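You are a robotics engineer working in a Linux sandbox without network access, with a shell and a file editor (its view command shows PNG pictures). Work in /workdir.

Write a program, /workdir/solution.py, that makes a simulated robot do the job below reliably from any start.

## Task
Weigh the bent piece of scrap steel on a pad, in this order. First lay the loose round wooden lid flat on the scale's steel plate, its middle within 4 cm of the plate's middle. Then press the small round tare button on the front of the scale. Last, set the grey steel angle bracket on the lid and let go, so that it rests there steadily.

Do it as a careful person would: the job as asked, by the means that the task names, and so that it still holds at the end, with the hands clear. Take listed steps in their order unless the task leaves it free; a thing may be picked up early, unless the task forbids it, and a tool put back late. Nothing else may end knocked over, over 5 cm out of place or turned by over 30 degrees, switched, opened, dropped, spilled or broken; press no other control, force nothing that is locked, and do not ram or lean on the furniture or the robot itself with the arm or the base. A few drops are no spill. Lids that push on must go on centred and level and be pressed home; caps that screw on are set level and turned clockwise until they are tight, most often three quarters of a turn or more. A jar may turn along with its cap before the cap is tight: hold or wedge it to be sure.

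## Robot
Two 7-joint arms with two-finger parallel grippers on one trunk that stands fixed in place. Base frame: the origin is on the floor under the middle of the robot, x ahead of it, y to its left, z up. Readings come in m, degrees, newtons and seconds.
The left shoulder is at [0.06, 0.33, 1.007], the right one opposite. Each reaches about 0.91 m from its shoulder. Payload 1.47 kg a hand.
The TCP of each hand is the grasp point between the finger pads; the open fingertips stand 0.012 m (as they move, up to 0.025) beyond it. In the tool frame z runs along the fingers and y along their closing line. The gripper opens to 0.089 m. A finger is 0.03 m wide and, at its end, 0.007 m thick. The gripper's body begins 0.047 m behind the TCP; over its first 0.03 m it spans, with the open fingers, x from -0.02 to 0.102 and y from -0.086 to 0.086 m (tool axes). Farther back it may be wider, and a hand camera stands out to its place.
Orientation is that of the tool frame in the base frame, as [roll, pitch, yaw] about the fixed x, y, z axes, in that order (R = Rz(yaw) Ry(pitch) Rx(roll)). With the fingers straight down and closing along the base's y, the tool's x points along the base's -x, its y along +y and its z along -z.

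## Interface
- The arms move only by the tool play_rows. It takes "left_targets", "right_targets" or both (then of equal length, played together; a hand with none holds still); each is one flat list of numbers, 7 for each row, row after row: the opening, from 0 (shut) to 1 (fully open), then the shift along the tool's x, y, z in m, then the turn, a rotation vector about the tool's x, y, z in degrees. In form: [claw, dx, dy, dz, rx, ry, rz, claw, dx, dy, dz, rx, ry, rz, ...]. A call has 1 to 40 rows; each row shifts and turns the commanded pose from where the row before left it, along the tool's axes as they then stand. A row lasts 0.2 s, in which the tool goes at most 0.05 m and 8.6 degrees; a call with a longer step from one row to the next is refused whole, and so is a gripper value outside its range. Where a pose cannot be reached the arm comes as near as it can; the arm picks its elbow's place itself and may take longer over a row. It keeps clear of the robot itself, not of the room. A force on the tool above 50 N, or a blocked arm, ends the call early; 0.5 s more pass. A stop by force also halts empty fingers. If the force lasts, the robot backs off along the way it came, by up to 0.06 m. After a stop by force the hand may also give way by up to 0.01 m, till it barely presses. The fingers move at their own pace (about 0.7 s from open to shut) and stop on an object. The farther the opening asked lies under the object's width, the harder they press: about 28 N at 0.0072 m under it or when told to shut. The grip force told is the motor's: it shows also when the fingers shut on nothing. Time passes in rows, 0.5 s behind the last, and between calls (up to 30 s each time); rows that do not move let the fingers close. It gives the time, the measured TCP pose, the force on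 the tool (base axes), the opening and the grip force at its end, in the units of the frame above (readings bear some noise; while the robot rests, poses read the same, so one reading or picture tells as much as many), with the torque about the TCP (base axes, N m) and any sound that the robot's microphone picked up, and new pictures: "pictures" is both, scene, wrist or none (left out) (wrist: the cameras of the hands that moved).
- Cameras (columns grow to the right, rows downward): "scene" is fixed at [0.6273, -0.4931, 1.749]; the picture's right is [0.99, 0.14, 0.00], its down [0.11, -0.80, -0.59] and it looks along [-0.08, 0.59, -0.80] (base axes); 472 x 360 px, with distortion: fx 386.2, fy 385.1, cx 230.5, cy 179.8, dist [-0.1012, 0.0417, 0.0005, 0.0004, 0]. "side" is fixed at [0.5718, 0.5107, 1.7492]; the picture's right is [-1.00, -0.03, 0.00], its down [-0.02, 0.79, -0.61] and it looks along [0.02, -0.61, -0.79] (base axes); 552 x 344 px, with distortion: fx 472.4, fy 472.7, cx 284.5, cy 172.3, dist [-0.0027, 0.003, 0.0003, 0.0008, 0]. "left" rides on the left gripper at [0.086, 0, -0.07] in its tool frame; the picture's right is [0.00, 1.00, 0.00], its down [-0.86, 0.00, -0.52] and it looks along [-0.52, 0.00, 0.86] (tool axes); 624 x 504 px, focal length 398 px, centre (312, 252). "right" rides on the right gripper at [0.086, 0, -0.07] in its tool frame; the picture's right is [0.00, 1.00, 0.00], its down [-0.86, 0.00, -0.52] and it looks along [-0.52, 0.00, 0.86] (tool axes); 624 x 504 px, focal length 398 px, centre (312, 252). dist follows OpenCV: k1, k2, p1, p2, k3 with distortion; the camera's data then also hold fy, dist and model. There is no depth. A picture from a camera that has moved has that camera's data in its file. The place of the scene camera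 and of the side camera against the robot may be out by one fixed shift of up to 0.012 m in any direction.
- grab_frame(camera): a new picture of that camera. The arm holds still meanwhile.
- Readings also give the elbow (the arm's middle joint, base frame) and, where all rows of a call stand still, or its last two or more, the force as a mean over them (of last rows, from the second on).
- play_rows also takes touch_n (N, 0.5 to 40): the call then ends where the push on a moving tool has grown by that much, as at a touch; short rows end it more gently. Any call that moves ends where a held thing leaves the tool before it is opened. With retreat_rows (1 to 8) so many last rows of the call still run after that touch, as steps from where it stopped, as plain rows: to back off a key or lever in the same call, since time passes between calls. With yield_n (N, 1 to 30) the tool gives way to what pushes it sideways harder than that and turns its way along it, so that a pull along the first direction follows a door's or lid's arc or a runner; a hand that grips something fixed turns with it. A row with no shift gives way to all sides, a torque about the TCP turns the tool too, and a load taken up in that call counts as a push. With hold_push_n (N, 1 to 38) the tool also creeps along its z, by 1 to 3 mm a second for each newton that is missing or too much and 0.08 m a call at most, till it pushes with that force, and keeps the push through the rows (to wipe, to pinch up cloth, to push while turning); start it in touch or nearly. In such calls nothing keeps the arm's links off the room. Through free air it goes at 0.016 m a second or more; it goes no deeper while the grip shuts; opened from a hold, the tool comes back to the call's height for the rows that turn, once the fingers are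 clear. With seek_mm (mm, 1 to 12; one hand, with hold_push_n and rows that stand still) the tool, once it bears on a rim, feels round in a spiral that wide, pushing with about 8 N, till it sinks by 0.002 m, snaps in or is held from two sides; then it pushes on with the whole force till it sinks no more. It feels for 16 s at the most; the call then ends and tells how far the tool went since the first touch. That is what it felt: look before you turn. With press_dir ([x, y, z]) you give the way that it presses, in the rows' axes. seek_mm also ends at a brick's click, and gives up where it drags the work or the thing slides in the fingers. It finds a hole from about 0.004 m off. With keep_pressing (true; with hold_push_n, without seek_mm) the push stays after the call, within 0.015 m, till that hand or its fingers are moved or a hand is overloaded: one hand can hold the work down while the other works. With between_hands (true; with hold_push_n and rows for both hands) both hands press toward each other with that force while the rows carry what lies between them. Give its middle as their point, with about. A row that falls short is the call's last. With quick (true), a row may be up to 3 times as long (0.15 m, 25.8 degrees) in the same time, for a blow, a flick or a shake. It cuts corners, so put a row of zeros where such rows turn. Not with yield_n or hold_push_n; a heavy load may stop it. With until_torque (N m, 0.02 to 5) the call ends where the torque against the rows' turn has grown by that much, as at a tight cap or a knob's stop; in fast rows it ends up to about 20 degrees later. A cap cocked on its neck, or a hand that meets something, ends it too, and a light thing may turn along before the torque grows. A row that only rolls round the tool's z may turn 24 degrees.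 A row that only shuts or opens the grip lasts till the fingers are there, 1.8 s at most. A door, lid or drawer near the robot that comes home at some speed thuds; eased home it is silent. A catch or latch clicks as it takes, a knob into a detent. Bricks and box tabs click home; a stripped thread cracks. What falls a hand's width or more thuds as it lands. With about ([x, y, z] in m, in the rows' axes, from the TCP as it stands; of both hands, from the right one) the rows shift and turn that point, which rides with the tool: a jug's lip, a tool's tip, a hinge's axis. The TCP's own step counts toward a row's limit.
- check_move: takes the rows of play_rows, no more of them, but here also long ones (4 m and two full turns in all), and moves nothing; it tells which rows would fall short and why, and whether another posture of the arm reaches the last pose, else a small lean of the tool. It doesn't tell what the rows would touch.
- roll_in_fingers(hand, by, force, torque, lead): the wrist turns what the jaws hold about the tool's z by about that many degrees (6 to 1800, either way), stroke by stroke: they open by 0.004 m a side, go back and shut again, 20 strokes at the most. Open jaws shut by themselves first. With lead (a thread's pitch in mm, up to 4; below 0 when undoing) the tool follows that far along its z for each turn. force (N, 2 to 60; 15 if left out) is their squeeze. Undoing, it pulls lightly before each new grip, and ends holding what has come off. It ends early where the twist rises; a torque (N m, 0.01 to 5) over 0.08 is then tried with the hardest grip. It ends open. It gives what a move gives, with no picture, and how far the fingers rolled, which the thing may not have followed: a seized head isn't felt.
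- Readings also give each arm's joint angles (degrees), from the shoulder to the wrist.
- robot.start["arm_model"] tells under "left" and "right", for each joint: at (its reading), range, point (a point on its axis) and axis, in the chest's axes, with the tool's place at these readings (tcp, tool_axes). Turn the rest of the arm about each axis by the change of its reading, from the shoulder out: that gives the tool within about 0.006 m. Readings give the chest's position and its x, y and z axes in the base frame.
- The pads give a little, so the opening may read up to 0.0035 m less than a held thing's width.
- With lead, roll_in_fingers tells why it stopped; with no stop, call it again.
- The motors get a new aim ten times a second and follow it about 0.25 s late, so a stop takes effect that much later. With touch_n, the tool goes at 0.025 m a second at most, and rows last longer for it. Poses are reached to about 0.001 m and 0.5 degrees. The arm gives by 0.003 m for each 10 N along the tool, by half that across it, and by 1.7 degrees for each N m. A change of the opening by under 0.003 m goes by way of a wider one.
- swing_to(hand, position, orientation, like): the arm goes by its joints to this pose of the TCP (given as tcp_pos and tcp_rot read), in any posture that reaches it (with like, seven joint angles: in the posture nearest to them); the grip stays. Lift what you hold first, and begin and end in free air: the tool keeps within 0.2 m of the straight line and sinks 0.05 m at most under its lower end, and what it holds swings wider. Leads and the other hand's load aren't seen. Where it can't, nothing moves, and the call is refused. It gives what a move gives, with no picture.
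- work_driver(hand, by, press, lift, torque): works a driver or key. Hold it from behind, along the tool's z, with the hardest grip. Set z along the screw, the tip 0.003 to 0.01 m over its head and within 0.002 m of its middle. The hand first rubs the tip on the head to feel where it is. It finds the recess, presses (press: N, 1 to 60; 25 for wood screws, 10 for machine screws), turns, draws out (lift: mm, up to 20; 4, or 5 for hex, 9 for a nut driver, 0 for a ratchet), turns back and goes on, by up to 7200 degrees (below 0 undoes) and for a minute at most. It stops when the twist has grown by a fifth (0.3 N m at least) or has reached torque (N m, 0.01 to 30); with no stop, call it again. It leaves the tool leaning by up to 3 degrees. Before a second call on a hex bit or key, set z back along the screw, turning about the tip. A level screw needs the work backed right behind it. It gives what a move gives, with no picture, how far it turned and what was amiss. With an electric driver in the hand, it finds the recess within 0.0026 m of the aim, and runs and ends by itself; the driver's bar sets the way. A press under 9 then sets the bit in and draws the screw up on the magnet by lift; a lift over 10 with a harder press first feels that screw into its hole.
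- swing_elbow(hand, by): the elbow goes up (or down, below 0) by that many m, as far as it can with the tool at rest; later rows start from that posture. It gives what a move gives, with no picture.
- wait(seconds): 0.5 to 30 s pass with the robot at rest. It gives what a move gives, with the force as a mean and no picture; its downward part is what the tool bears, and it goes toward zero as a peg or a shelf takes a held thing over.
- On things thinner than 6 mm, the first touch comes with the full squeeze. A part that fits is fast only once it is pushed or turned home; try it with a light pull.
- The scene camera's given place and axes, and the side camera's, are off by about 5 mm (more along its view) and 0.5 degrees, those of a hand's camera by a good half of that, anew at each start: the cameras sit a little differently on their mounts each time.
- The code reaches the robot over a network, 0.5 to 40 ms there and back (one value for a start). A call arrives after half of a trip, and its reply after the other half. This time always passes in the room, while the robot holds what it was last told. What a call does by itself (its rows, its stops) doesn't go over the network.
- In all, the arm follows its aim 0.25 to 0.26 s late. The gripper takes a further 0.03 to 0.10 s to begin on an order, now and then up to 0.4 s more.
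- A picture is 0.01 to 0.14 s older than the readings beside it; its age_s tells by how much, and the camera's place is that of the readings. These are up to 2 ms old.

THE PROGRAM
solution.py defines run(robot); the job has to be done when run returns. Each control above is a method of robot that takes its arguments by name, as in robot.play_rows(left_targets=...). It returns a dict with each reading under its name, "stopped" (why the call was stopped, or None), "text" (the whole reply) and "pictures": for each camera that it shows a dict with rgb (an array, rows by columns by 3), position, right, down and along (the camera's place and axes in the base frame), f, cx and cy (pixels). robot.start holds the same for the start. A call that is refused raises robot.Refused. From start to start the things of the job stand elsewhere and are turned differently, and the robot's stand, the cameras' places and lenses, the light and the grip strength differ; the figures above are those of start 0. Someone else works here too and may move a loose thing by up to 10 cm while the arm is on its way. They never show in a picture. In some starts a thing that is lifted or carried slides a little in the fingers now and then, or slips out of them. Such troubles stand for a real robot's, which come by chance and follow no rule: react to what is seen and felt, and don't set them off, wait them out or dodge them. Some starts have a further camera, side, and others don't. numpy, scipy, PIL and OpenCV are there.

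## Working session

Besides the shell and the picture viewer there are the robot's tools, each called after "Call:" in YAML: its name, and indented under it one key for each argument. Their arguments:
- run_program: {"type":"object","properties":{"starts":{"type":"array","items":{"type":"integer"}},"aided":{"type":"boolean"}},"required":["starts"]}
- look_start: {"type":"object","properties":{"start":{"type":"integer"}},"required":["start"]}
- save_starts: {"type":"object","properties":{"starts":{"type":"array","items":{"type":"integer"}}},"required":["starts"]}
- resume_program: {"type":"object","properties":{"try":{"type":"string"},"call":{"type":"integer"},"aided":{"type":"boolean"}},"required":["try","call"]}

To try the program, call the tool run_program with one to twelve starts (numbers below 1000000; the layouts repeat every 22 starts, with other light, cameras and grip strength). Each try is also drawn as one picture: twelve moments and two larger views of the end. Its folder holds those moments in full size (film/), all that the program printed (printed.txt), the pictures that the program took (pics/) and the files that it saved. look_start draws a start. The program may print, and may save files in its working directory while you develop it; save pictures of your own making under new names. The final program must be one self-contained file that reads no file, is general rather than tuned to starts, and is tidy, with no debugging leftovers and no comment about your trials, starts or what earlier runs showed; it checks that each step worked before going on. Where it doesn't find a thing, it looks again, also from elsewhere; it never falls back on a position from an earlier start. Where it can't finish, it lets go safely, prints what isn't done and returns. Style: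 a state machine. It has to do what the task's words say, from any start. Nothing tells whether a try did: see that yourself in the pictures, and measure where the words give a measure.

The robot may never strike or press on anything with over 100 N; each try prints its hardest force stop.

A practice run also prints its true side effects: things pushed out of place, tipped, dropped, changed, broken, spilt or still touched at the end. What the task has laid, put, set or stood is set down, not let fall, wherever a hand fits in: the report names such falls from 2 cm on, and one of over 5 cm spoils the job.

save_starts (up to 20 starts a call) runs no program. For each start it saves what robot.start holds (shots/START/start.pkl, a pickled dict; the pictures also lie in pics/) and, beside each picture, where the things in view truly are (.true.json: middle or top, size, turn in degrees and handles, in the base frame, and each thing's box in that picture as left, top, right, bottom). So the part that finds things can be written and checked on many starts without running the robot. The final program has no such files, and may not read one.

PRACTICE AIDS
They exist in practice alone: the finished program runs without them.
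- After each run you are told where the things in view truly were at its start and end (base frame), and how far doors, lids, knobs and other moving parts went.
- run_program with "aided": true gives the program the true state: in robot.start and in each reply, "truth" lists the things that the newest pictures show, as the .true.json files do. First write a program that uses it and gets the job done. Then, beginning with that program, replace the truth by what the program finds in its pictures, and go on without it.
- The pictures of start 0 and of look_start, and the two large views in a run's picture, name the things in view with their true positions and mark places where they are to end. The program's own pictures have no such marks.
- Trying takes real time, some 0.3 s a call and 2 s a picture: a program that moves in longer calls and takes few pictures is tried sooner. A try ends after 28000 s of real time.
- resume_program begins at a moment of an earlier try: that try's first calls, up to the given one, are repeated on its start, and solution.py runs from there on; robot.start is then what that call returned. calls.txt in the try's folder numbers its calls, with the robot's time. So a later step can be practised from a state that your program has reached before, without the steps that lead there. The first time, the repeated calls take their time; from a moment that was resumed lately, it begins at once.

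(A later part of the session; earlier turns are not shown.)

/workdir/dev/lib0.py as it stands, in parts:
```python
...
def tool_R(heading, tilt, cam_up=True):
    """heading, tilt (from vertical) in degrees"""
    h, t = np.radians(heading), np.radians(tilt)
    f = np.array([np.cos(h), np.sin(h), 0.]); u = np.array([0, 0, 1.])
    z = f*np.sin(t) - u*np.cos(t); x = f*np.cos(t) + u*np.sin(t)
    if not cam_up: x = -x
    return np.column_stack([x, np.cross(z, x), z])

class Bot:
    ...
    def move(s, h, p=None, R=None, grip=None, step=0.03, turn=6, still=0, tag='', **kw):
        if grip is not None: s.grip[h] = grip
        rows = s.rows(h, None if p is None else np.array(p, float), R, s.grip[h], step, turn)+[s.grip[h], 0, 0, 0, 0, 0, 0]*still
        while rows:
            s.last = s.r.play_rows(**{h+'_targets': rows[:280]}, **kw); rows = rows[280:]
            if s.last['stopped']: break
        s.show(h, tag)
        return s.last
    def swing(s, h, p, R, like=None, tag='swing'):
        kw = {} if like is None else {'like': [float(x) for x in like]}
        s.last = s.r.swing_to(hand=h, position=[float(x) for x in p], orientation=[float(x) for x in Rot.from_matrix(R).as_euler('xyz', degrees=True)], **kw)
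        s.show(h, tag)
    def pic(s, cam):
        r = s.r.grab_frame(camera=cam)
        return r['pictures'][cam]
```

Call:
run_program:
  starts: [0]
  aided: true

```text
start 0: the program ran to its end; ended at 20 s after 11 calls; force stops 0; side effects: none; picture: runs/004_start0/film.png
truly, at the start (base frame, m): lid middle [0.51, -0.15, 0.913], turned 90.0 degrees; sample scale pan top [0.83, 0.07, 1.005], turned -90.0 degrees; sample scale tare button middle [0.666, 0.01, 0.964], slid to -0.0 (shut 0.0, open 0.002); steel angle bracket middle [0.502, 0.115, 0.922], turned 34.0 degrees; sponge middle [0.49, 0.0, 0.916]
truly, at the end (base frame, m): lid middle [0.551, -0.141, 0.913], turned 99.0 degrees; sample scale pan top [0.83, 0.07, 1.005], turned -90.0 degrees; sample scale tare button middle [0.666, 0.01, 0.964], slid to -0.0 (shut 0.0, open 0.002); steel angle bracket middle [0.502, 0.115, 0.922], turned 34.0 degrees; batch ticket middle [0.5, -0.3, 0.9], turned -94.0 degrees; sponge middle [0.49, 0.0, 0.916]; left sample bench drawer middle [0.578, -0.171, 0.778], slid to 0.0 (shut 0.0, open 0.415); rubber stamp middle [0.73, -0.22, 0.939], turned -90.0 degrees; ink pad middle [0.71, -0.36, 0.908], turned -90.0 degrees; sample scale middle [0.81, 0.07, 1.11], turned -90.0 degrees; deionised water jug middle [0.67, -0.54, 0.999], turned -180.0 degrees; lid middle [0.67, -0.54, 1.09], turned -180.0 degrees
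truly, parts that move: sample scale tare button slides from 0 (shut) to 2 (open) mm: -0 at the start, -0 to -0 on the way, -0 at the end; left sample bench drawer slides from 0 (shut) to 415 (open) mm: 0 at the start, 0 to 0 on the way, 0 at the end
swing right t 3.1 p [0.4464, -0.1613, 1.0724] [-179.4, -60.1, 9.6] F [-0.4, -0.4, 0.3] T [0.03, -0.03, 0.01] open 0.0886 0.0 q [-14.2, -53.6, 50.3, 157.8, 72.6, 10.7, -33.5] stop None
 right t 4.9 p [0.4462, -0.1625, 0.9428] [179.5, -60.1, 10.1] F [0.1, 0.0, -0.3] T [-0.02, 0.04, 0.01] open 0.0886 0.0 q [-33.8, -60.6, 80.6, 157.3, 134.5, 18.0, -73.7] stop None
 right t 6.2 p [0.4461, -0.1623, 0.9217] [179.7, -60.1, 10.5] F [1.4, 0.1, 0.3] T [0.02, 0.02, -0.01] open 0.0886 0.1 q [-36.2, -62.4, 84.9, 157.6, 141.2, 20.6, -77.1] stop None
 right t 8.4 p [0.4779, -0.1544, 0.9212] [179.7, -59.5, 10.4] F [0.2, 0.4, -0.3] T [0.0, 0.01, 0.0] open 0.0886 0.2 q [-45.1, -62.1, 87.1, 152.1, 139.8, 23.1, -77.5] stop None
{'name': 'lid', 'centre': [0.513, -0.148, 0.913], 'size': [0.1, 0.1, 0.025], 'yaw': 91.0, 'tilt': 0, 'foot_top_z': [0.9, 0.925]}
 right t 10.0 p [0.4771, -0.154, 0.9227] [-179.8, -59.9, 9.9] F [-0.5, -0.8, 2.5] T [0.07, -0.05, 0.06] open 0.0871 26.8 q [-44.8, -62.4, 86.9, 152.3, 140.2, 23.3, -77.5] stop None
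{'name': 'lid', 'centre': [0.515, -0.147, 0.913], 'size': [0.1, 0.1, 0.025], 'yaw': 90.0, 'tilt': 0, 'foot_top_z': [0.9, 0.925]}
 right t 11.2 p [0.4772, -0.1538, 0.9308] [-179.8, -59.7, 10.0] F [0.5, 0.1, 0.9] T [-0.05, -0.01, 0.01] open 0.0001 20.1 q [-43.9, -61.3, 85.2, 152.2, 137.7, 22.4, -76.7] stop stopped in row 4 (right hand): the held thing left the tool; the commanded pose is now the measured one
{'name': 'lid', 'centre': [0.551, -0.141, 0.913], 'size': [0.1, 0.1, 0.025], 'yaw': 99.0, 'tilt': 0, 'foot_top_z': [0.9, 0.925]}
 right t 13.9 p [0.4777, -0.1548, 0.9831] [-179.8, -59.7, 10.1] F [0.4, -0.1, -0.1] T [0.01, 0.01, 0.03] open 0.0001 20.9 q [-37.5, -54.5, 74.4, 151.2, 122.4, 16.7, -71.2] stop None
{'name': 'lid', 'centre': [0.551, -0.141, 0.913], 'size': [0.1, 0.1, 0.025], 'yaw': 99.0, 'tilt': 0, 'foot_top_z': [0.9, 0.925]}
 right t 19.5 p [0.4777, -0.1548, 0.983] [-179.8, -59.7, 10.0] F [-0.3, -0.1, -0.2] T [-0.02, -0.01, 0.03] open 0.0001 20.5 q [-37.5, -54.5, 74.4, 151.2, 122.4, 16.7, -71.2] stop None
 right t 20.2 p [0.4777, -0.1548, 0.9831] [-179.8, -59.7, 10.0] F [0.2, -0.4, 0.7] T [-0.04, 0.01, -0.02] open 0.0001 20.2 q [-37.5, -54.5, 74.4, 151.2, 122.4, 16.7, -71.2] stop None
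{'name': 'lid', 'centre': [0.551, -0.141, 0.913], 'size': [0.1, 0.1, 0.025], 'yaw': 99.0, 'tilt': 0, 'foot_top_z': [0.9, 0.925]}
```

```bash
cd /workdir; cat > dev/util.py <<'E'
import json,cv2,numpy as np,pickle,glob
np.set_printoptions(precision=4, suppress=True, linewidth=160)
def load(p):
    p=p.replace('.png','')
    d=json.load(open(p+'.json')); d={k:(np.array(v) if isinstance(v,list) else v) for k,v in d.items()}
    d['rgb']=cv2.imread(p+'.png')[...,::-1].copy(); return d
def proj(c,P):
    P=np.asarray(P,float)-c['position']; x=P@c['right']; y=P@c['down']; z=P@c['along']; x=x/z; y=y/z
    if 'dist' in c:
        k1,k2,p1,p2,k3=c['dist']; r=x*x+y*y; g=1+k1*r+k2*r*r+k3*r**3
        x,y=x*g+2*p1*x*y+p2*(r+2*x*x), y*g+p1*(r+2*y*y)+2*p2*x*y
    return np.stack([c['f']*x+c['cx'],c.get('fy',c['f'])*y+c['cy']],-1)
def ray(c,u,v):
    x,y=(u-c['cx'])/c['f'],(v-c['cy'])/c.get('fy',c['f'])
    if 'dist' in c:
        x,y=cv2.undistortPoints(np.array([[[u,v]]],float),np.array([[c['f'],0,c['cx']],[0,c['fy'],c['cy']],[0,0,1]]),c['dist'])[0,0]
    return c['along']+x*c['right']+y*c['down']
def hit(c,u,v,z):
    d=ray(c,u,v); return c['position']+d*(z-c['position'][2])/d[2]
def ortho(c,z,x0,x1,y0,y1,res=0.001,grid=0.05):
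    X,Y=np.meshgrid(np.arange(x1,x0,-res),np.arange(y1,y0,-res),indexing='ij')
    uv=proj(c,np.stack([X,Y,np.full_like(X,z)],-1)).astype(np.float32)
    im=cv2.remap(c['rgb'],uv[...,0],uv[...,1],cv2.INTER_CUBIC)
    if grid:
        for x in np.arange(np.ceil(x0/grid)*grid,x1,grid):
            r=int(round((x1-x)/res)); im[r:r+1,::3]=(255,0,0); cv2.putText(im,'%.2f'%x,(0,r),0,0.4,(255,255,0),1)
        for y in np.arange(np.ceil(y0/grid)*grid,y1,grid):
            k=int(round((y1-y)/res)); im[::3,k:k+1]=(255,0,0); cv2.putText(im,'%.2f'%y,(k,12),0,0.4,(255,255,0),1)
    return im
def truth(i):
    th={}
    for f in glob.glob(f'/workdir/shots/{i}/pics/*.true.json'):
        for t in json.load(open(f))['things']: th.setdefault(t['name'],t)
    return th
def start(i): return pickle.load(open(f'/workdir/shots/{i}/start.pkl','rb'))
def save(p,im): cv2.imwrite(p,np.ascontiguousarray(im[...,::-1]))
E
cd dev; python3 - <<'E'
from util import *
c=load('../runs/003_start0/pics/012_right'); print(hit(c,312,451,.9),hit(c,20,451,.9))
c=load('../start0/pics/000_left'); print(hit(c,390,146,.9),hit(c,362,440,.9))
c=load('../runs/003_start0/pics/014_side')
a=ortho(c,0.74,-0.3,0.5,-0.5,0.5,0.002,0.1)
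c=load('../runs/003_start0/pics/013_scene')
b=ortho(c,0.74,-0.3,0.5,-0.5,0.5,0.002,0.1)
c=load('../runs/003_start0/pics/017_scene'); d=cv2.resize(c['rgb'][100:300,100:350],None,fx=2,fy=2,interpolation=cv2.INTER_CUBIC)
c=load('../runs/003_start0/pics/024_right'); e=cv2.resize(c['rgb'],(500,400))
save('m.png',np.vstack([np.hstack([a,b]),np.hstack([d,e])]))
E
```

```text
[ 0.3801 -0.1501  0.9   ] [0.3799 0.0924 0.9   ]
[0.3789 0.2492 0.9   ] [0.8551 0.2523 0.9   ]
```

View /workdir/dev/m.png

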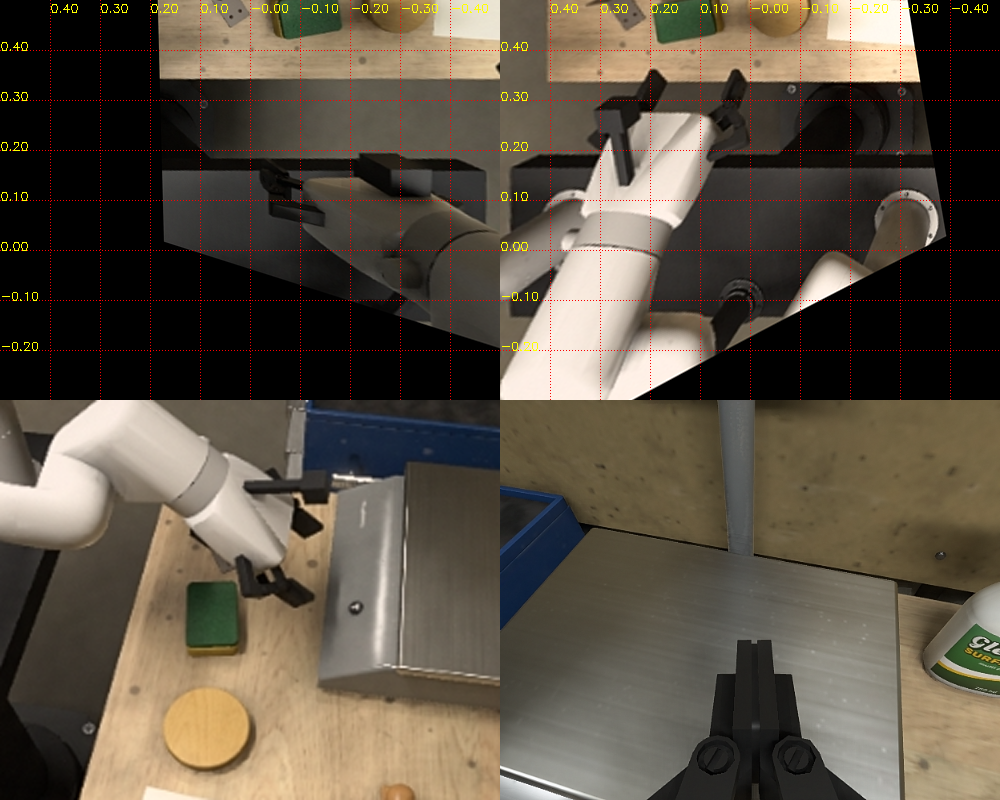

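View /workdir/runs/004_start0/film.png

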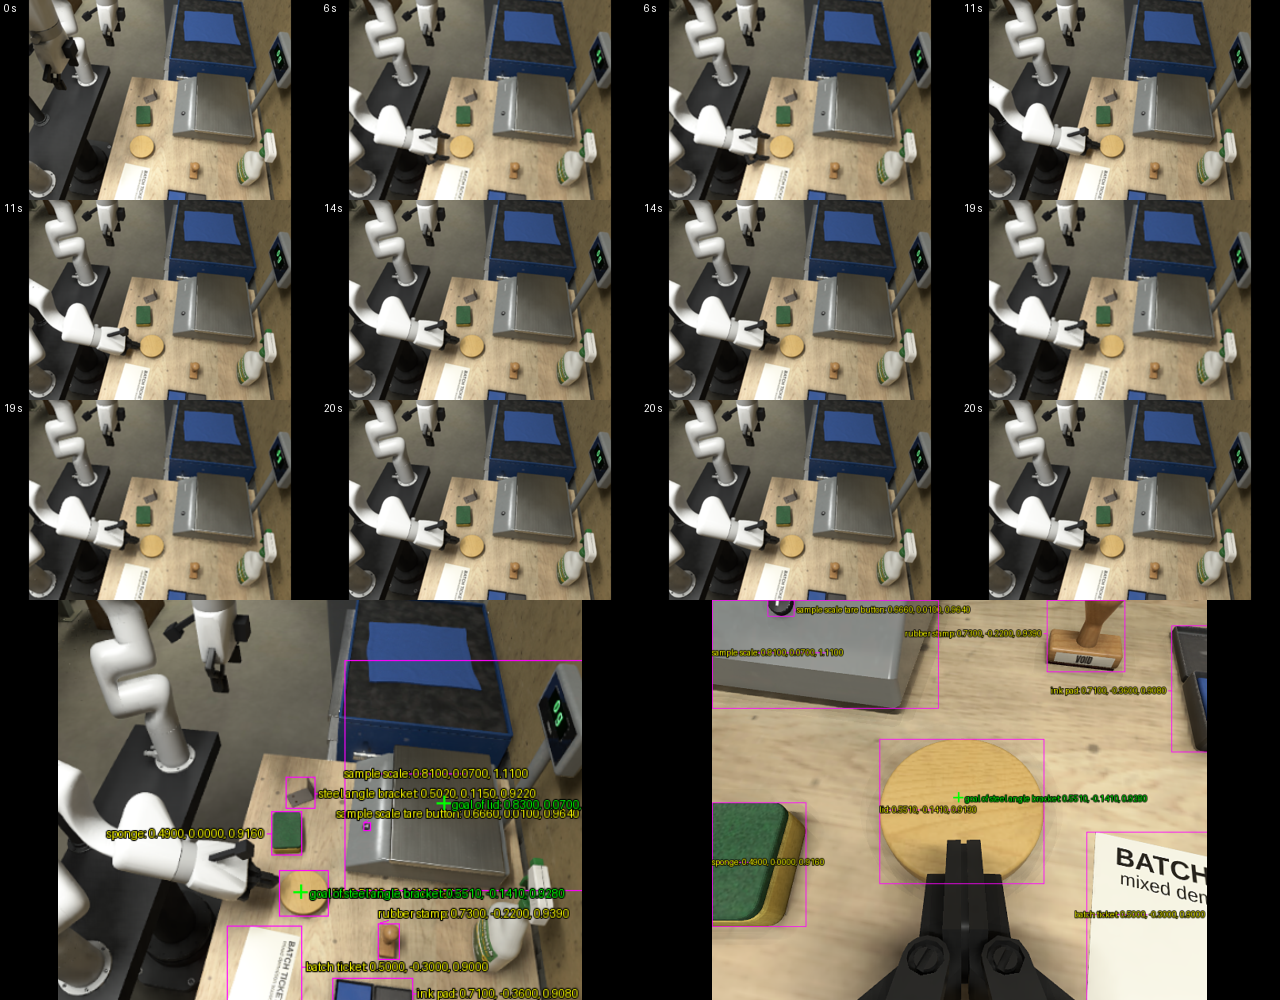

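```bash
cd /workdir/dev; cat > kin.py <<'E'
import numpy as np
from scipy.spatial.transform import Rotation as Rot
class Kin:
    def __init__(s, m, chest):
        s.at=np.radians(m['at']); s.lo,s.hi=np.radians(m['range']).T
        s.pt=np.array(m['point'])+chest; s.ax=np.array(m['axis']); s.ax/=np.linalg.norm(s.ax,axis=1)[:,None]
        s.tcp=np.array(m['tcp'])+chest; s.R=Rot.from_matrix(np.array(m['tool_axes']).T).as_matrix()
        s.K=np.array([np.cross(np.eye(3),a) for a in s.ax]); s.K2=s.K@s.K
    def fk(s,q):
        q=np.atleast_2d(q); n=len(q); R=np.tile(np.eye(3),(n,1,1)); t=np.zeros((n,3)); P=[];A=[]
        for j in range(7):
            P.append(R@s.pt[j]+t); A.append(R@s.ax[j])
            d=(q[:,j]-s.at[j])[:,None,None]; R=R@(np.eye(3)+np.sin(d)*s.K[j]+(1-np.cos(d))*s.K2[j]); t=P[-1]-R@s.pt[j]
        return R@s.tcp+t, R@s.R, np.stack(P,1), np.stack(A,1)
    def ik(s,q,p,R,it=30,W=None):
        q=np.array(np.atleast_2d(q),float)
        for k in range(it):
            p0,R0,P,A=s.fk(q)
            e=np.hstack([p-p0,0.25*Rot.from_matrix(R@R0.transpose(0,2,1)).as_rotvec()])
            err=np.linalg.norm(e,axis=1)
            if err.max()<2e-4: break
            J=np.concatenate([np.cross(A,p0[:,None]-P),0.25*A],2).transpose(0,2,1)
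            dq=(J.transpose(0,2,1)@np.linalg.solve(J@J.transpose(0,2,1)+1e-4*np.eye(6),e[...,None]))[...,0]
            dq*=np.minimum(1,0.5/np.maximum(1e-9,np.abs(dq).max(1)))[:,None]
            q=np.clip(q+dq,s.lo,s.hi)
        return q,err
E
python3 - <<'E'
from util import *; from kin import *
exec(open('lib0.py').read())
s=start(0); K=Kin(s['arm_model']['right'],np.array(s['chest position']))
seq=[([0.2983,-0.1163,1.2929],[180,0,180],[41.8,-13.4,0,74,0,119.3,-138.2]),
([0.3994,-0.1486,1.1203],[-180,29.9,179.9],[37.7,-37.6,-0.3,134.5,-20.7,60.2,-135.8]),
([0.4358,-0.1516,0.9993],[-180,49.9,179.9],[14.2,-35.0,13.7,159.1,-55.1,16.9,-103.1]),
([0.4347,-0.15,0.9692],[-179.6,55.1,-179.5],[-9.9,-36.8,34.1,160.0,-77.6,3.1,-76.2]),
([0.4329,-0.1512,1.1507],[179.5,29.8,179.9],[37.0,-31.8,-2.8,126.0,-19.8,61.7,-139.9]),None,
([0.4502,-0.1504,1.1501],[179.9,-45,0.2],[-32.8,-60.0,44.7,135.9,40.8,49.1,-4.6]),
([0.5989,0.0007,1.0602],[179.8,-44.9,0.1],[-69.9,-49.4,88.9,108.1,43.7,34.6,9.5]),
([0.7519,0.0002,1.118],[179.9,-69.8,14.7],[-114.9,-37.2,137.0,87.0,61.2,-4.1,-33.6]),None,
([0.4464,-0.1613,1.0724],[-179.4,-60.1,9.6],[-14.2,-53.6,50.3,157.8,72.6,10.7,-33.5]),
([0.4462,-0.1625,0.9428],[179.5,-60.1,10.1],[-33.8,-60.6,80.6,157.3,134.5,18.0,-73.7])]
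for a,b in zip(seq,seq[1:]):
    if a is None or b is None: continue
    q=np.radians(a[2]); Ra=Rot.from_euler('xyz',a[1],degrees=True); Rb=Rot.from_euler('xyz',b[1],degrees=True)
    print('fk err',K.fk(q)[0][0]-a[0])
    for t in np.linspace(0,1,20):
        q,e=K.ik(q,np.array(a[0])*(1-t)+t*np.array(b[0]),(Ra*Rot.from_rotvec((Ra.inv()*Rb).as_rotvec()*t)).as_matrix())
    print(np.degrees(q[0]).round(1),b[2],e, K.fk(q)[2][0,3],K.fk(np.radians(b[2]))[2][0,3])
E
```

```text
fk err [ 0.0002 -0.0005  0.0004]
[  37.8  -37.5   -0.3  134.5  -20.7   60.2 -135.7] [37.7, -37.6, -0.3, 134.5, -20.7, 60.2, -135.8] [0.] [-0.048  -0.414   1.2714] [-0.0484 -0.4141  1.2713]
fk err [ 0.     -0.0003  0.0001]
[  13.7  -35.1   14.2  159.2  -54.7   16.7 -103.3] [14.2, -35.0, 13.7, 159.1, -55.1, 16.9, -103.1] [0.] [-0.0663 -0.3474  1.2761] [-0.0655 -0.3489  1.2764]
fk err [-0.0001  0.0004  0.0001]
[ -6.5 -35.4  31.3 159.6 -80.2   5.4 -74.4] [-9.9, -36.8, 34.1, 160.0, -77.6, 3.1, -76.2] [0.] [-0.0694 -0.2876  1.2718] [-0.0735 -0.2768  1.2677]
fk err [ 0.0001 -0.0001 -0.0003]
[  36.4  -31.9   -2.3  126.1  -19.5   61.5 -140.2] [37.0, -31.8, -2.8, 126.0, -19.8, 61.7, -139.9] [0.] [-0.0274 -0.3971  1.2836] [-0.0262 -0.3981  1.2837]
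fk err [-0.0001 -0.0001 -0.0002]
[-69.9 -50.1  88.5 108.1  44.7  35.    8.9] [-69.9, -49.4, 88.9, 108.1, 43.7, 34.6, 9.5] [0.] [ 0.0326 -0.1017  1.1961] [ 0.0331 -0.1036  1.1985]
fk err [-0.0002  0.0008  0.0001]
[-115.4  -36.7  137.8   87.6   58.7   -4.6  -31.7] [-114.9, -37.2, 137.0, 87.0, 61.2, -4.1, -33.6] [0.0001] [ 0.1804 -0.1588  1.2188] [ 0.18   -0.1566  1.2172]
fk err [-0.0002  0.0001  0.0002]
[-33.6 -59.2  80.1 157.  135.5  17.  -75.8] [-33.8, -60.6, 80.6, 157.3, 134.5, 18.0, -73.7] [0.0002] [-0.1171 -0.1502  1.1649] [-0.1198 -0.1472  1.1584]
```

```bash
cd /workdir/dev; python3 - <<'E'
from util import *
import sys
# overlay a guessed scale model on several pictures
def model(pan,yaw):
    a=np.radians(yaw+90); u=np.array([np.cos(a),np.sin(a),0]); v=np.array([-u[1],u[0],0]); z=np.array([0,0,1.])
    P=lambda a,b,c: np.array(pan)+a*u+b*v+c*z
    L=[]
    def poly(ps): L.extend(zip(ps,ps[1:]+ps[:1]))
    poly([P(-.11,-.148,0),P(.11,-.148,0),P(.11,.148,0),P(-.11,.148,0)])
    poly([P(-.2,-.14,-.064),P(-.12,-.14,-.017),P(-.12,.14,-.017),P(-.2,.14,-.064)])
    L.append((P(-.164,-.07,-.039),P(-.164,-.05,-.039)))
    poly([P(.14,-.08,.18),P(.14,.08,.18),P(.16,.08,.315),P(.16,-.08,.315)])
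    poly([P(-.44,.22,0.0-.105),P(.1,.22,-.105),P(.1,.9,-.105),P(-.44,.9,-.105)])
    return L
ims=[]
for p,i,box in [('../runs/003_start0/pics/016_right',0,None),('../runs/003_start0/pics/007_right',0,None),('../shots/3/pics/000_scene',3,None),('../shots/7/pics/000_scene',7,None),('../shots/2/pics/000_scene',2,None),('../shots/3/pics/000_left',3,None)]:
    c=load(p); t=truth(i)['sample scale pan']; k=1 if c['rgb'].shape[1]>600 else 624/472
    im=cv2.resize(c['rgb'],None,fx=k,fy=k)
    for a,b in model(t['top'],t['yaw']):
        pts=np.linspace(a,b,30); pts=pts[(pts-c['position'])@c['along']>0.03]
        for q in proj(c,pts)*k:
            if abs(q).max()<2000: cv2.circle(im,(int(q[0]),int(q[1])),1,(255,0,0),-1)
    o=np.zeros((504,624,3),np.uint8); o[:im.shape[0],:im.shape[1]]=im; ims.append(o)
save('m.png',np.vstack([np.hstack(ims[:3]),np.hstack(ims[3:])]))
E
```

```text
(no output)
```

View /workdir/dev/m.png

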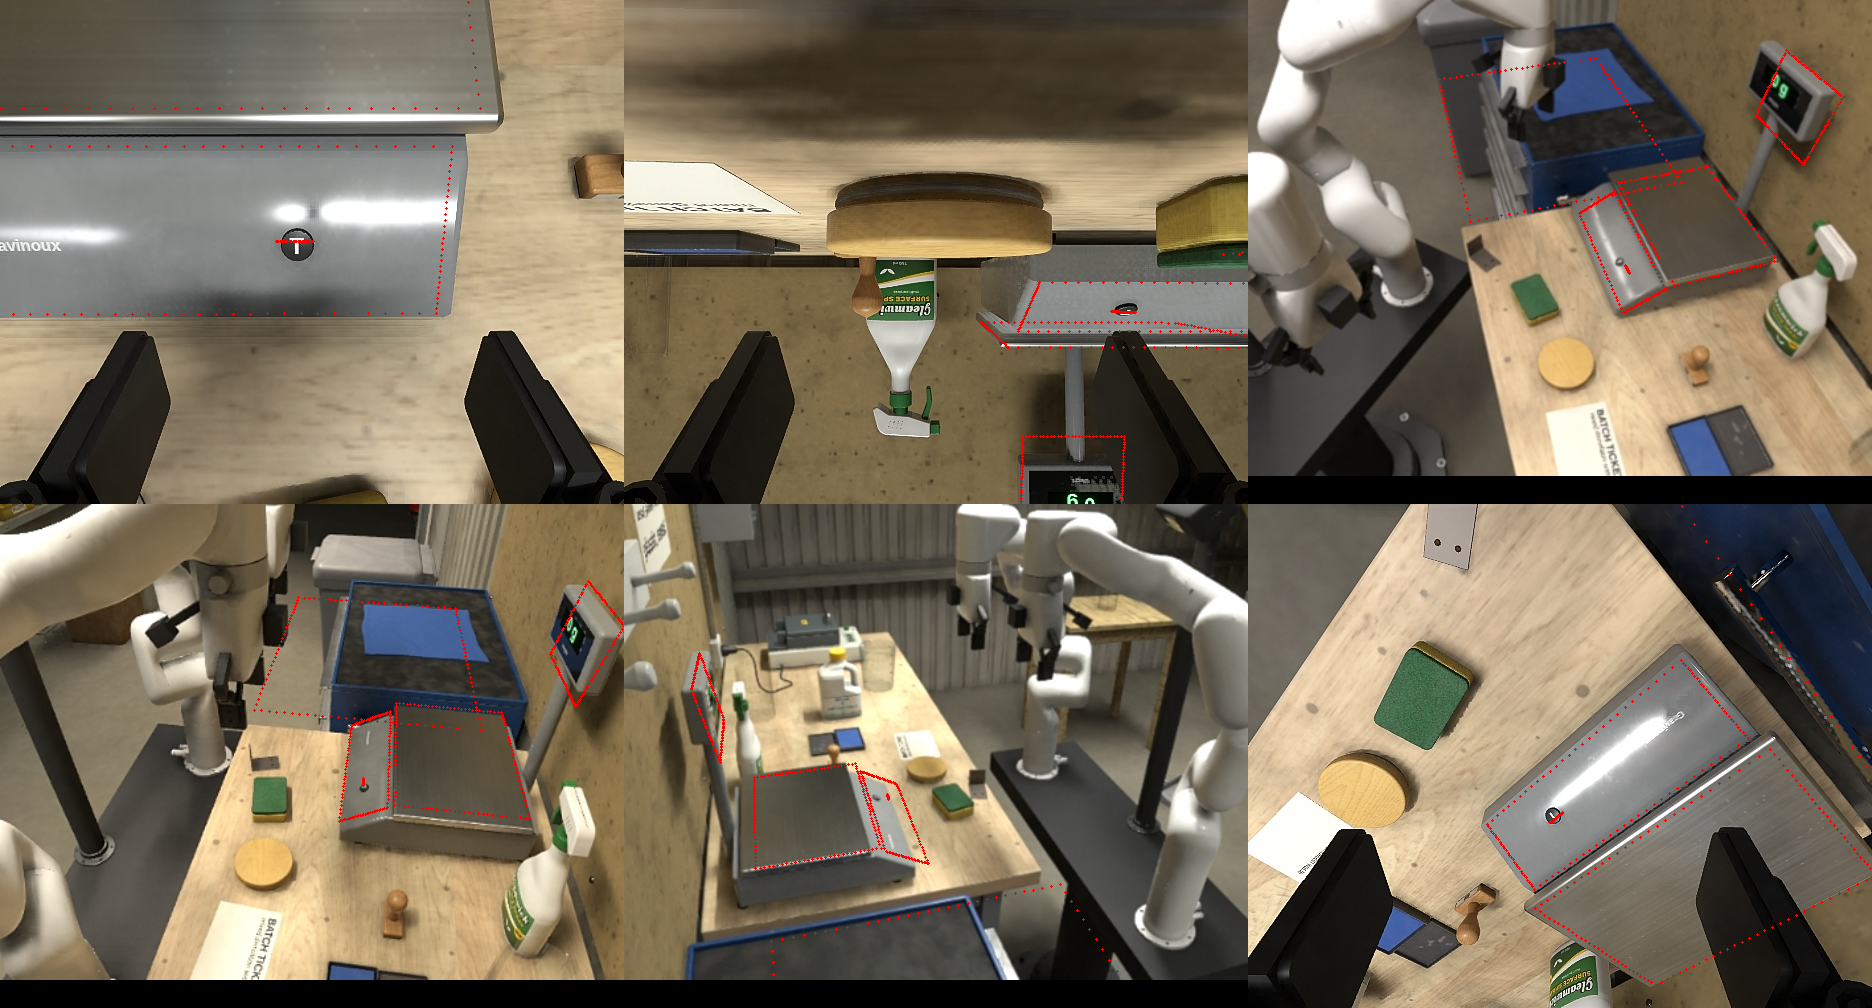

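```bash
cd /workdir; cat > dev/e3.py <<'E'
def run(robot):
    b = Bot(robot)
    b.move('left',[0.35,0.3,1.35])
    Ry=np.column_stack([[-1,0,0],[0,0,1.],[0,1,0]])   # z along +y, closing vertical
    Rx=np.column_stack([[0,0,1.],[1,0,0],[0,1,0]])
    b.swing('right',[0.45,0.08,1.05],Rx)
    b.swing('left',[0.41,0.0,1.36],tool_R(-90,31,True))
    for g in (1,0.5,0.28,0):
        b.move('right',grip=g,still=4); b.pic('left')
    b.move('right',None,Ry); b.pic('left'); b.pic('scene'); b.pic('side')
E
cat dev/lib0.py dev/e3.py > solution.py
```

```text
(no output)
```

Call:
run_program:
  starts: [0]
  aided: true

```text
start 0: the program ran to its end; ended at 21 s after 15 calls; force stops 0; side effects: none; picture: runs/005_start0/film.png
truly, at the start (base frame, m): lid middle [0.51, -0.15, 0.913], turned 90.0 degrees; sample scale pan top [0.83, 0.07, 1.005], turned -90.0 degrees; sample scale tare button middle [0.666, 0.01, 0.964], slid to -0.0 (shut 0.0, open 0.002); steel angle bracket middle [0.502, 0.115, 0.922], turned 34.0 degrees; sponge middle [0.49, 0.0, 0.916]
truly, at the end (base frame, m): lid middle [0.51, -0.15, 0.913], turned 90.0 degrees; sample scale pan top [0.83, 0.07, 1.005], turned -90.0 degrees; sample scale tare button middle [0.666, 0.01, 0.964], slid to -0.0 (shut 0.0, open 0.002); steel angle bracket middle [0.502, 0.115, 0.922], turned 34.0 degrees; sponge middle [0.49, 0.0, 0.916]; sample scale middle [0.81, 0.07, 1.11], turned -90.0 degrees; batch ticket middle [0.5, -0.3, 0.9], turned -94.0 degrees; rubber stamp middle [0.73, -0.22, 0.939], turned -90.0 degrees
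truly, parts that move: sample scale tare button slides from 0 (shut) to 2 (open) mm: -0 at the start, -0 to -0 on the way, -0 at the end; left sample bench drawer slides from 0 (shut) to 415 (open) mm: 0 at the start, 0 to 0 on the way, 0 at the end
 left t 2.2 p [0.3501, 0.301, 1.3505] [-179.9, 0.0, 179.9] F [-0.2, 0.7, 0.4] T [-0.01, 0.07, 0.01] open 0.0886 0.1 q [57.7, -8.3, -40.1, 51.8, -7.3, 134.3, -167.3] stop None
swing right t 5.0 p [0.4505, 0.0801, 1.0498] [-31.9, -89.7, -58.1] F [-0.5, 0.9, 0.3] T [0.0, -0.01, 0.03] open 0.0886 0.1 q [20.7, 5.6, 5.1, 129.6, 108.8, 72.0, -138.2] stop None
swing left t 8.0 p [0.4098, 0.0, 1.3606] [180.0, -31.0, -90.0] F [-0.4, 0.8, -0.3] T [0.04, 0.06, 0.0] open 0.0886 0.0 q [30.2, 8.3, -1.9, 47.4, 28.4, 106.3, -49.1] stop None
 right t 9.6 p [0.4498, 0.0798, 1.0502] [-22.9, -89.8, -67.1] F [0.1, 0.3, 0.0] T [0.05, -0.01, -0.01] open 0.0886 0.0 q [20.7, 5.4, 5.1, 129.7, 108.7, 72.0, -138.2] stop None
 right t 11.5 p [0.4498, 0.0798, 1.0502] [-23.7, -89.8, -66.3] F [0.1, -0.4, -0.7] T [0.02, -0.01, 0.03] open 0.0447 0.1 q [20.7, 5.4, 5.1, 129.7, 108.7, 72.0, -138.2] stop None
 right t 13.4 p [0.4498, 0.0798, 1.0502] [-23.5, -89.8, -66.5] F [-0.1, -0.4, 0.1] T [-0.04, -0.01, 0.03] open 0.0246 0.0 q [20.7, 5.4, 5.1, 129.7, 108.7, 72.0, -138.2] stop None
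 right t 15.2 p [0.4498, 0.0798, 1.0501] [-23.9, -89.8, -66.1] F [0.0, 0.8, -0.2] T [0.0, -0.04, 0.01] open 0.0 22.4 q [20.7, 5.4, 5.1, 129.7, 108.7, 72.0, -138.2] stop None
 right t 20.7 p [0.4502, 0.0805, 1.05] [90.3, 0.1, -179.9] F [0.3, 0.5, -0.1] T [-0.02, -0.02, -0.02] open 0.0 21.9 q [-47.3, 84.9, 95.1, 136.8, 3.6, 0.4, -176.5] stop None
```

```bash
cd /workdir/dev; python3 - <<'E'
from util import *
fs=sorted(glob.glob('../runs/005_start0/pics/*left.png'))[1:]
print(fs)
ims=[]
for f in [fs[0],fs[1],fs[2],fs[4]]:
    c=load(f); c['position']=c['position']-[0.45,0.08,0]
    ims.append(ortho(c,1.055,-0.11,0.11,-0.3,0.04,0.0004,0.02))
save('m.png',np.vstack([np.hstack(ims[:2]),np.hstack(ims[2:])]))
E
```

```text
['../runs/005_start0/pics/006_left.png', '../runs/005_start0/pics/009_left.png', '../runs/005_start0/pics/011_left.png', '../runs/005_start0/pics/013_left.png', '../runs/005_start0/pics/016_left.png']
```

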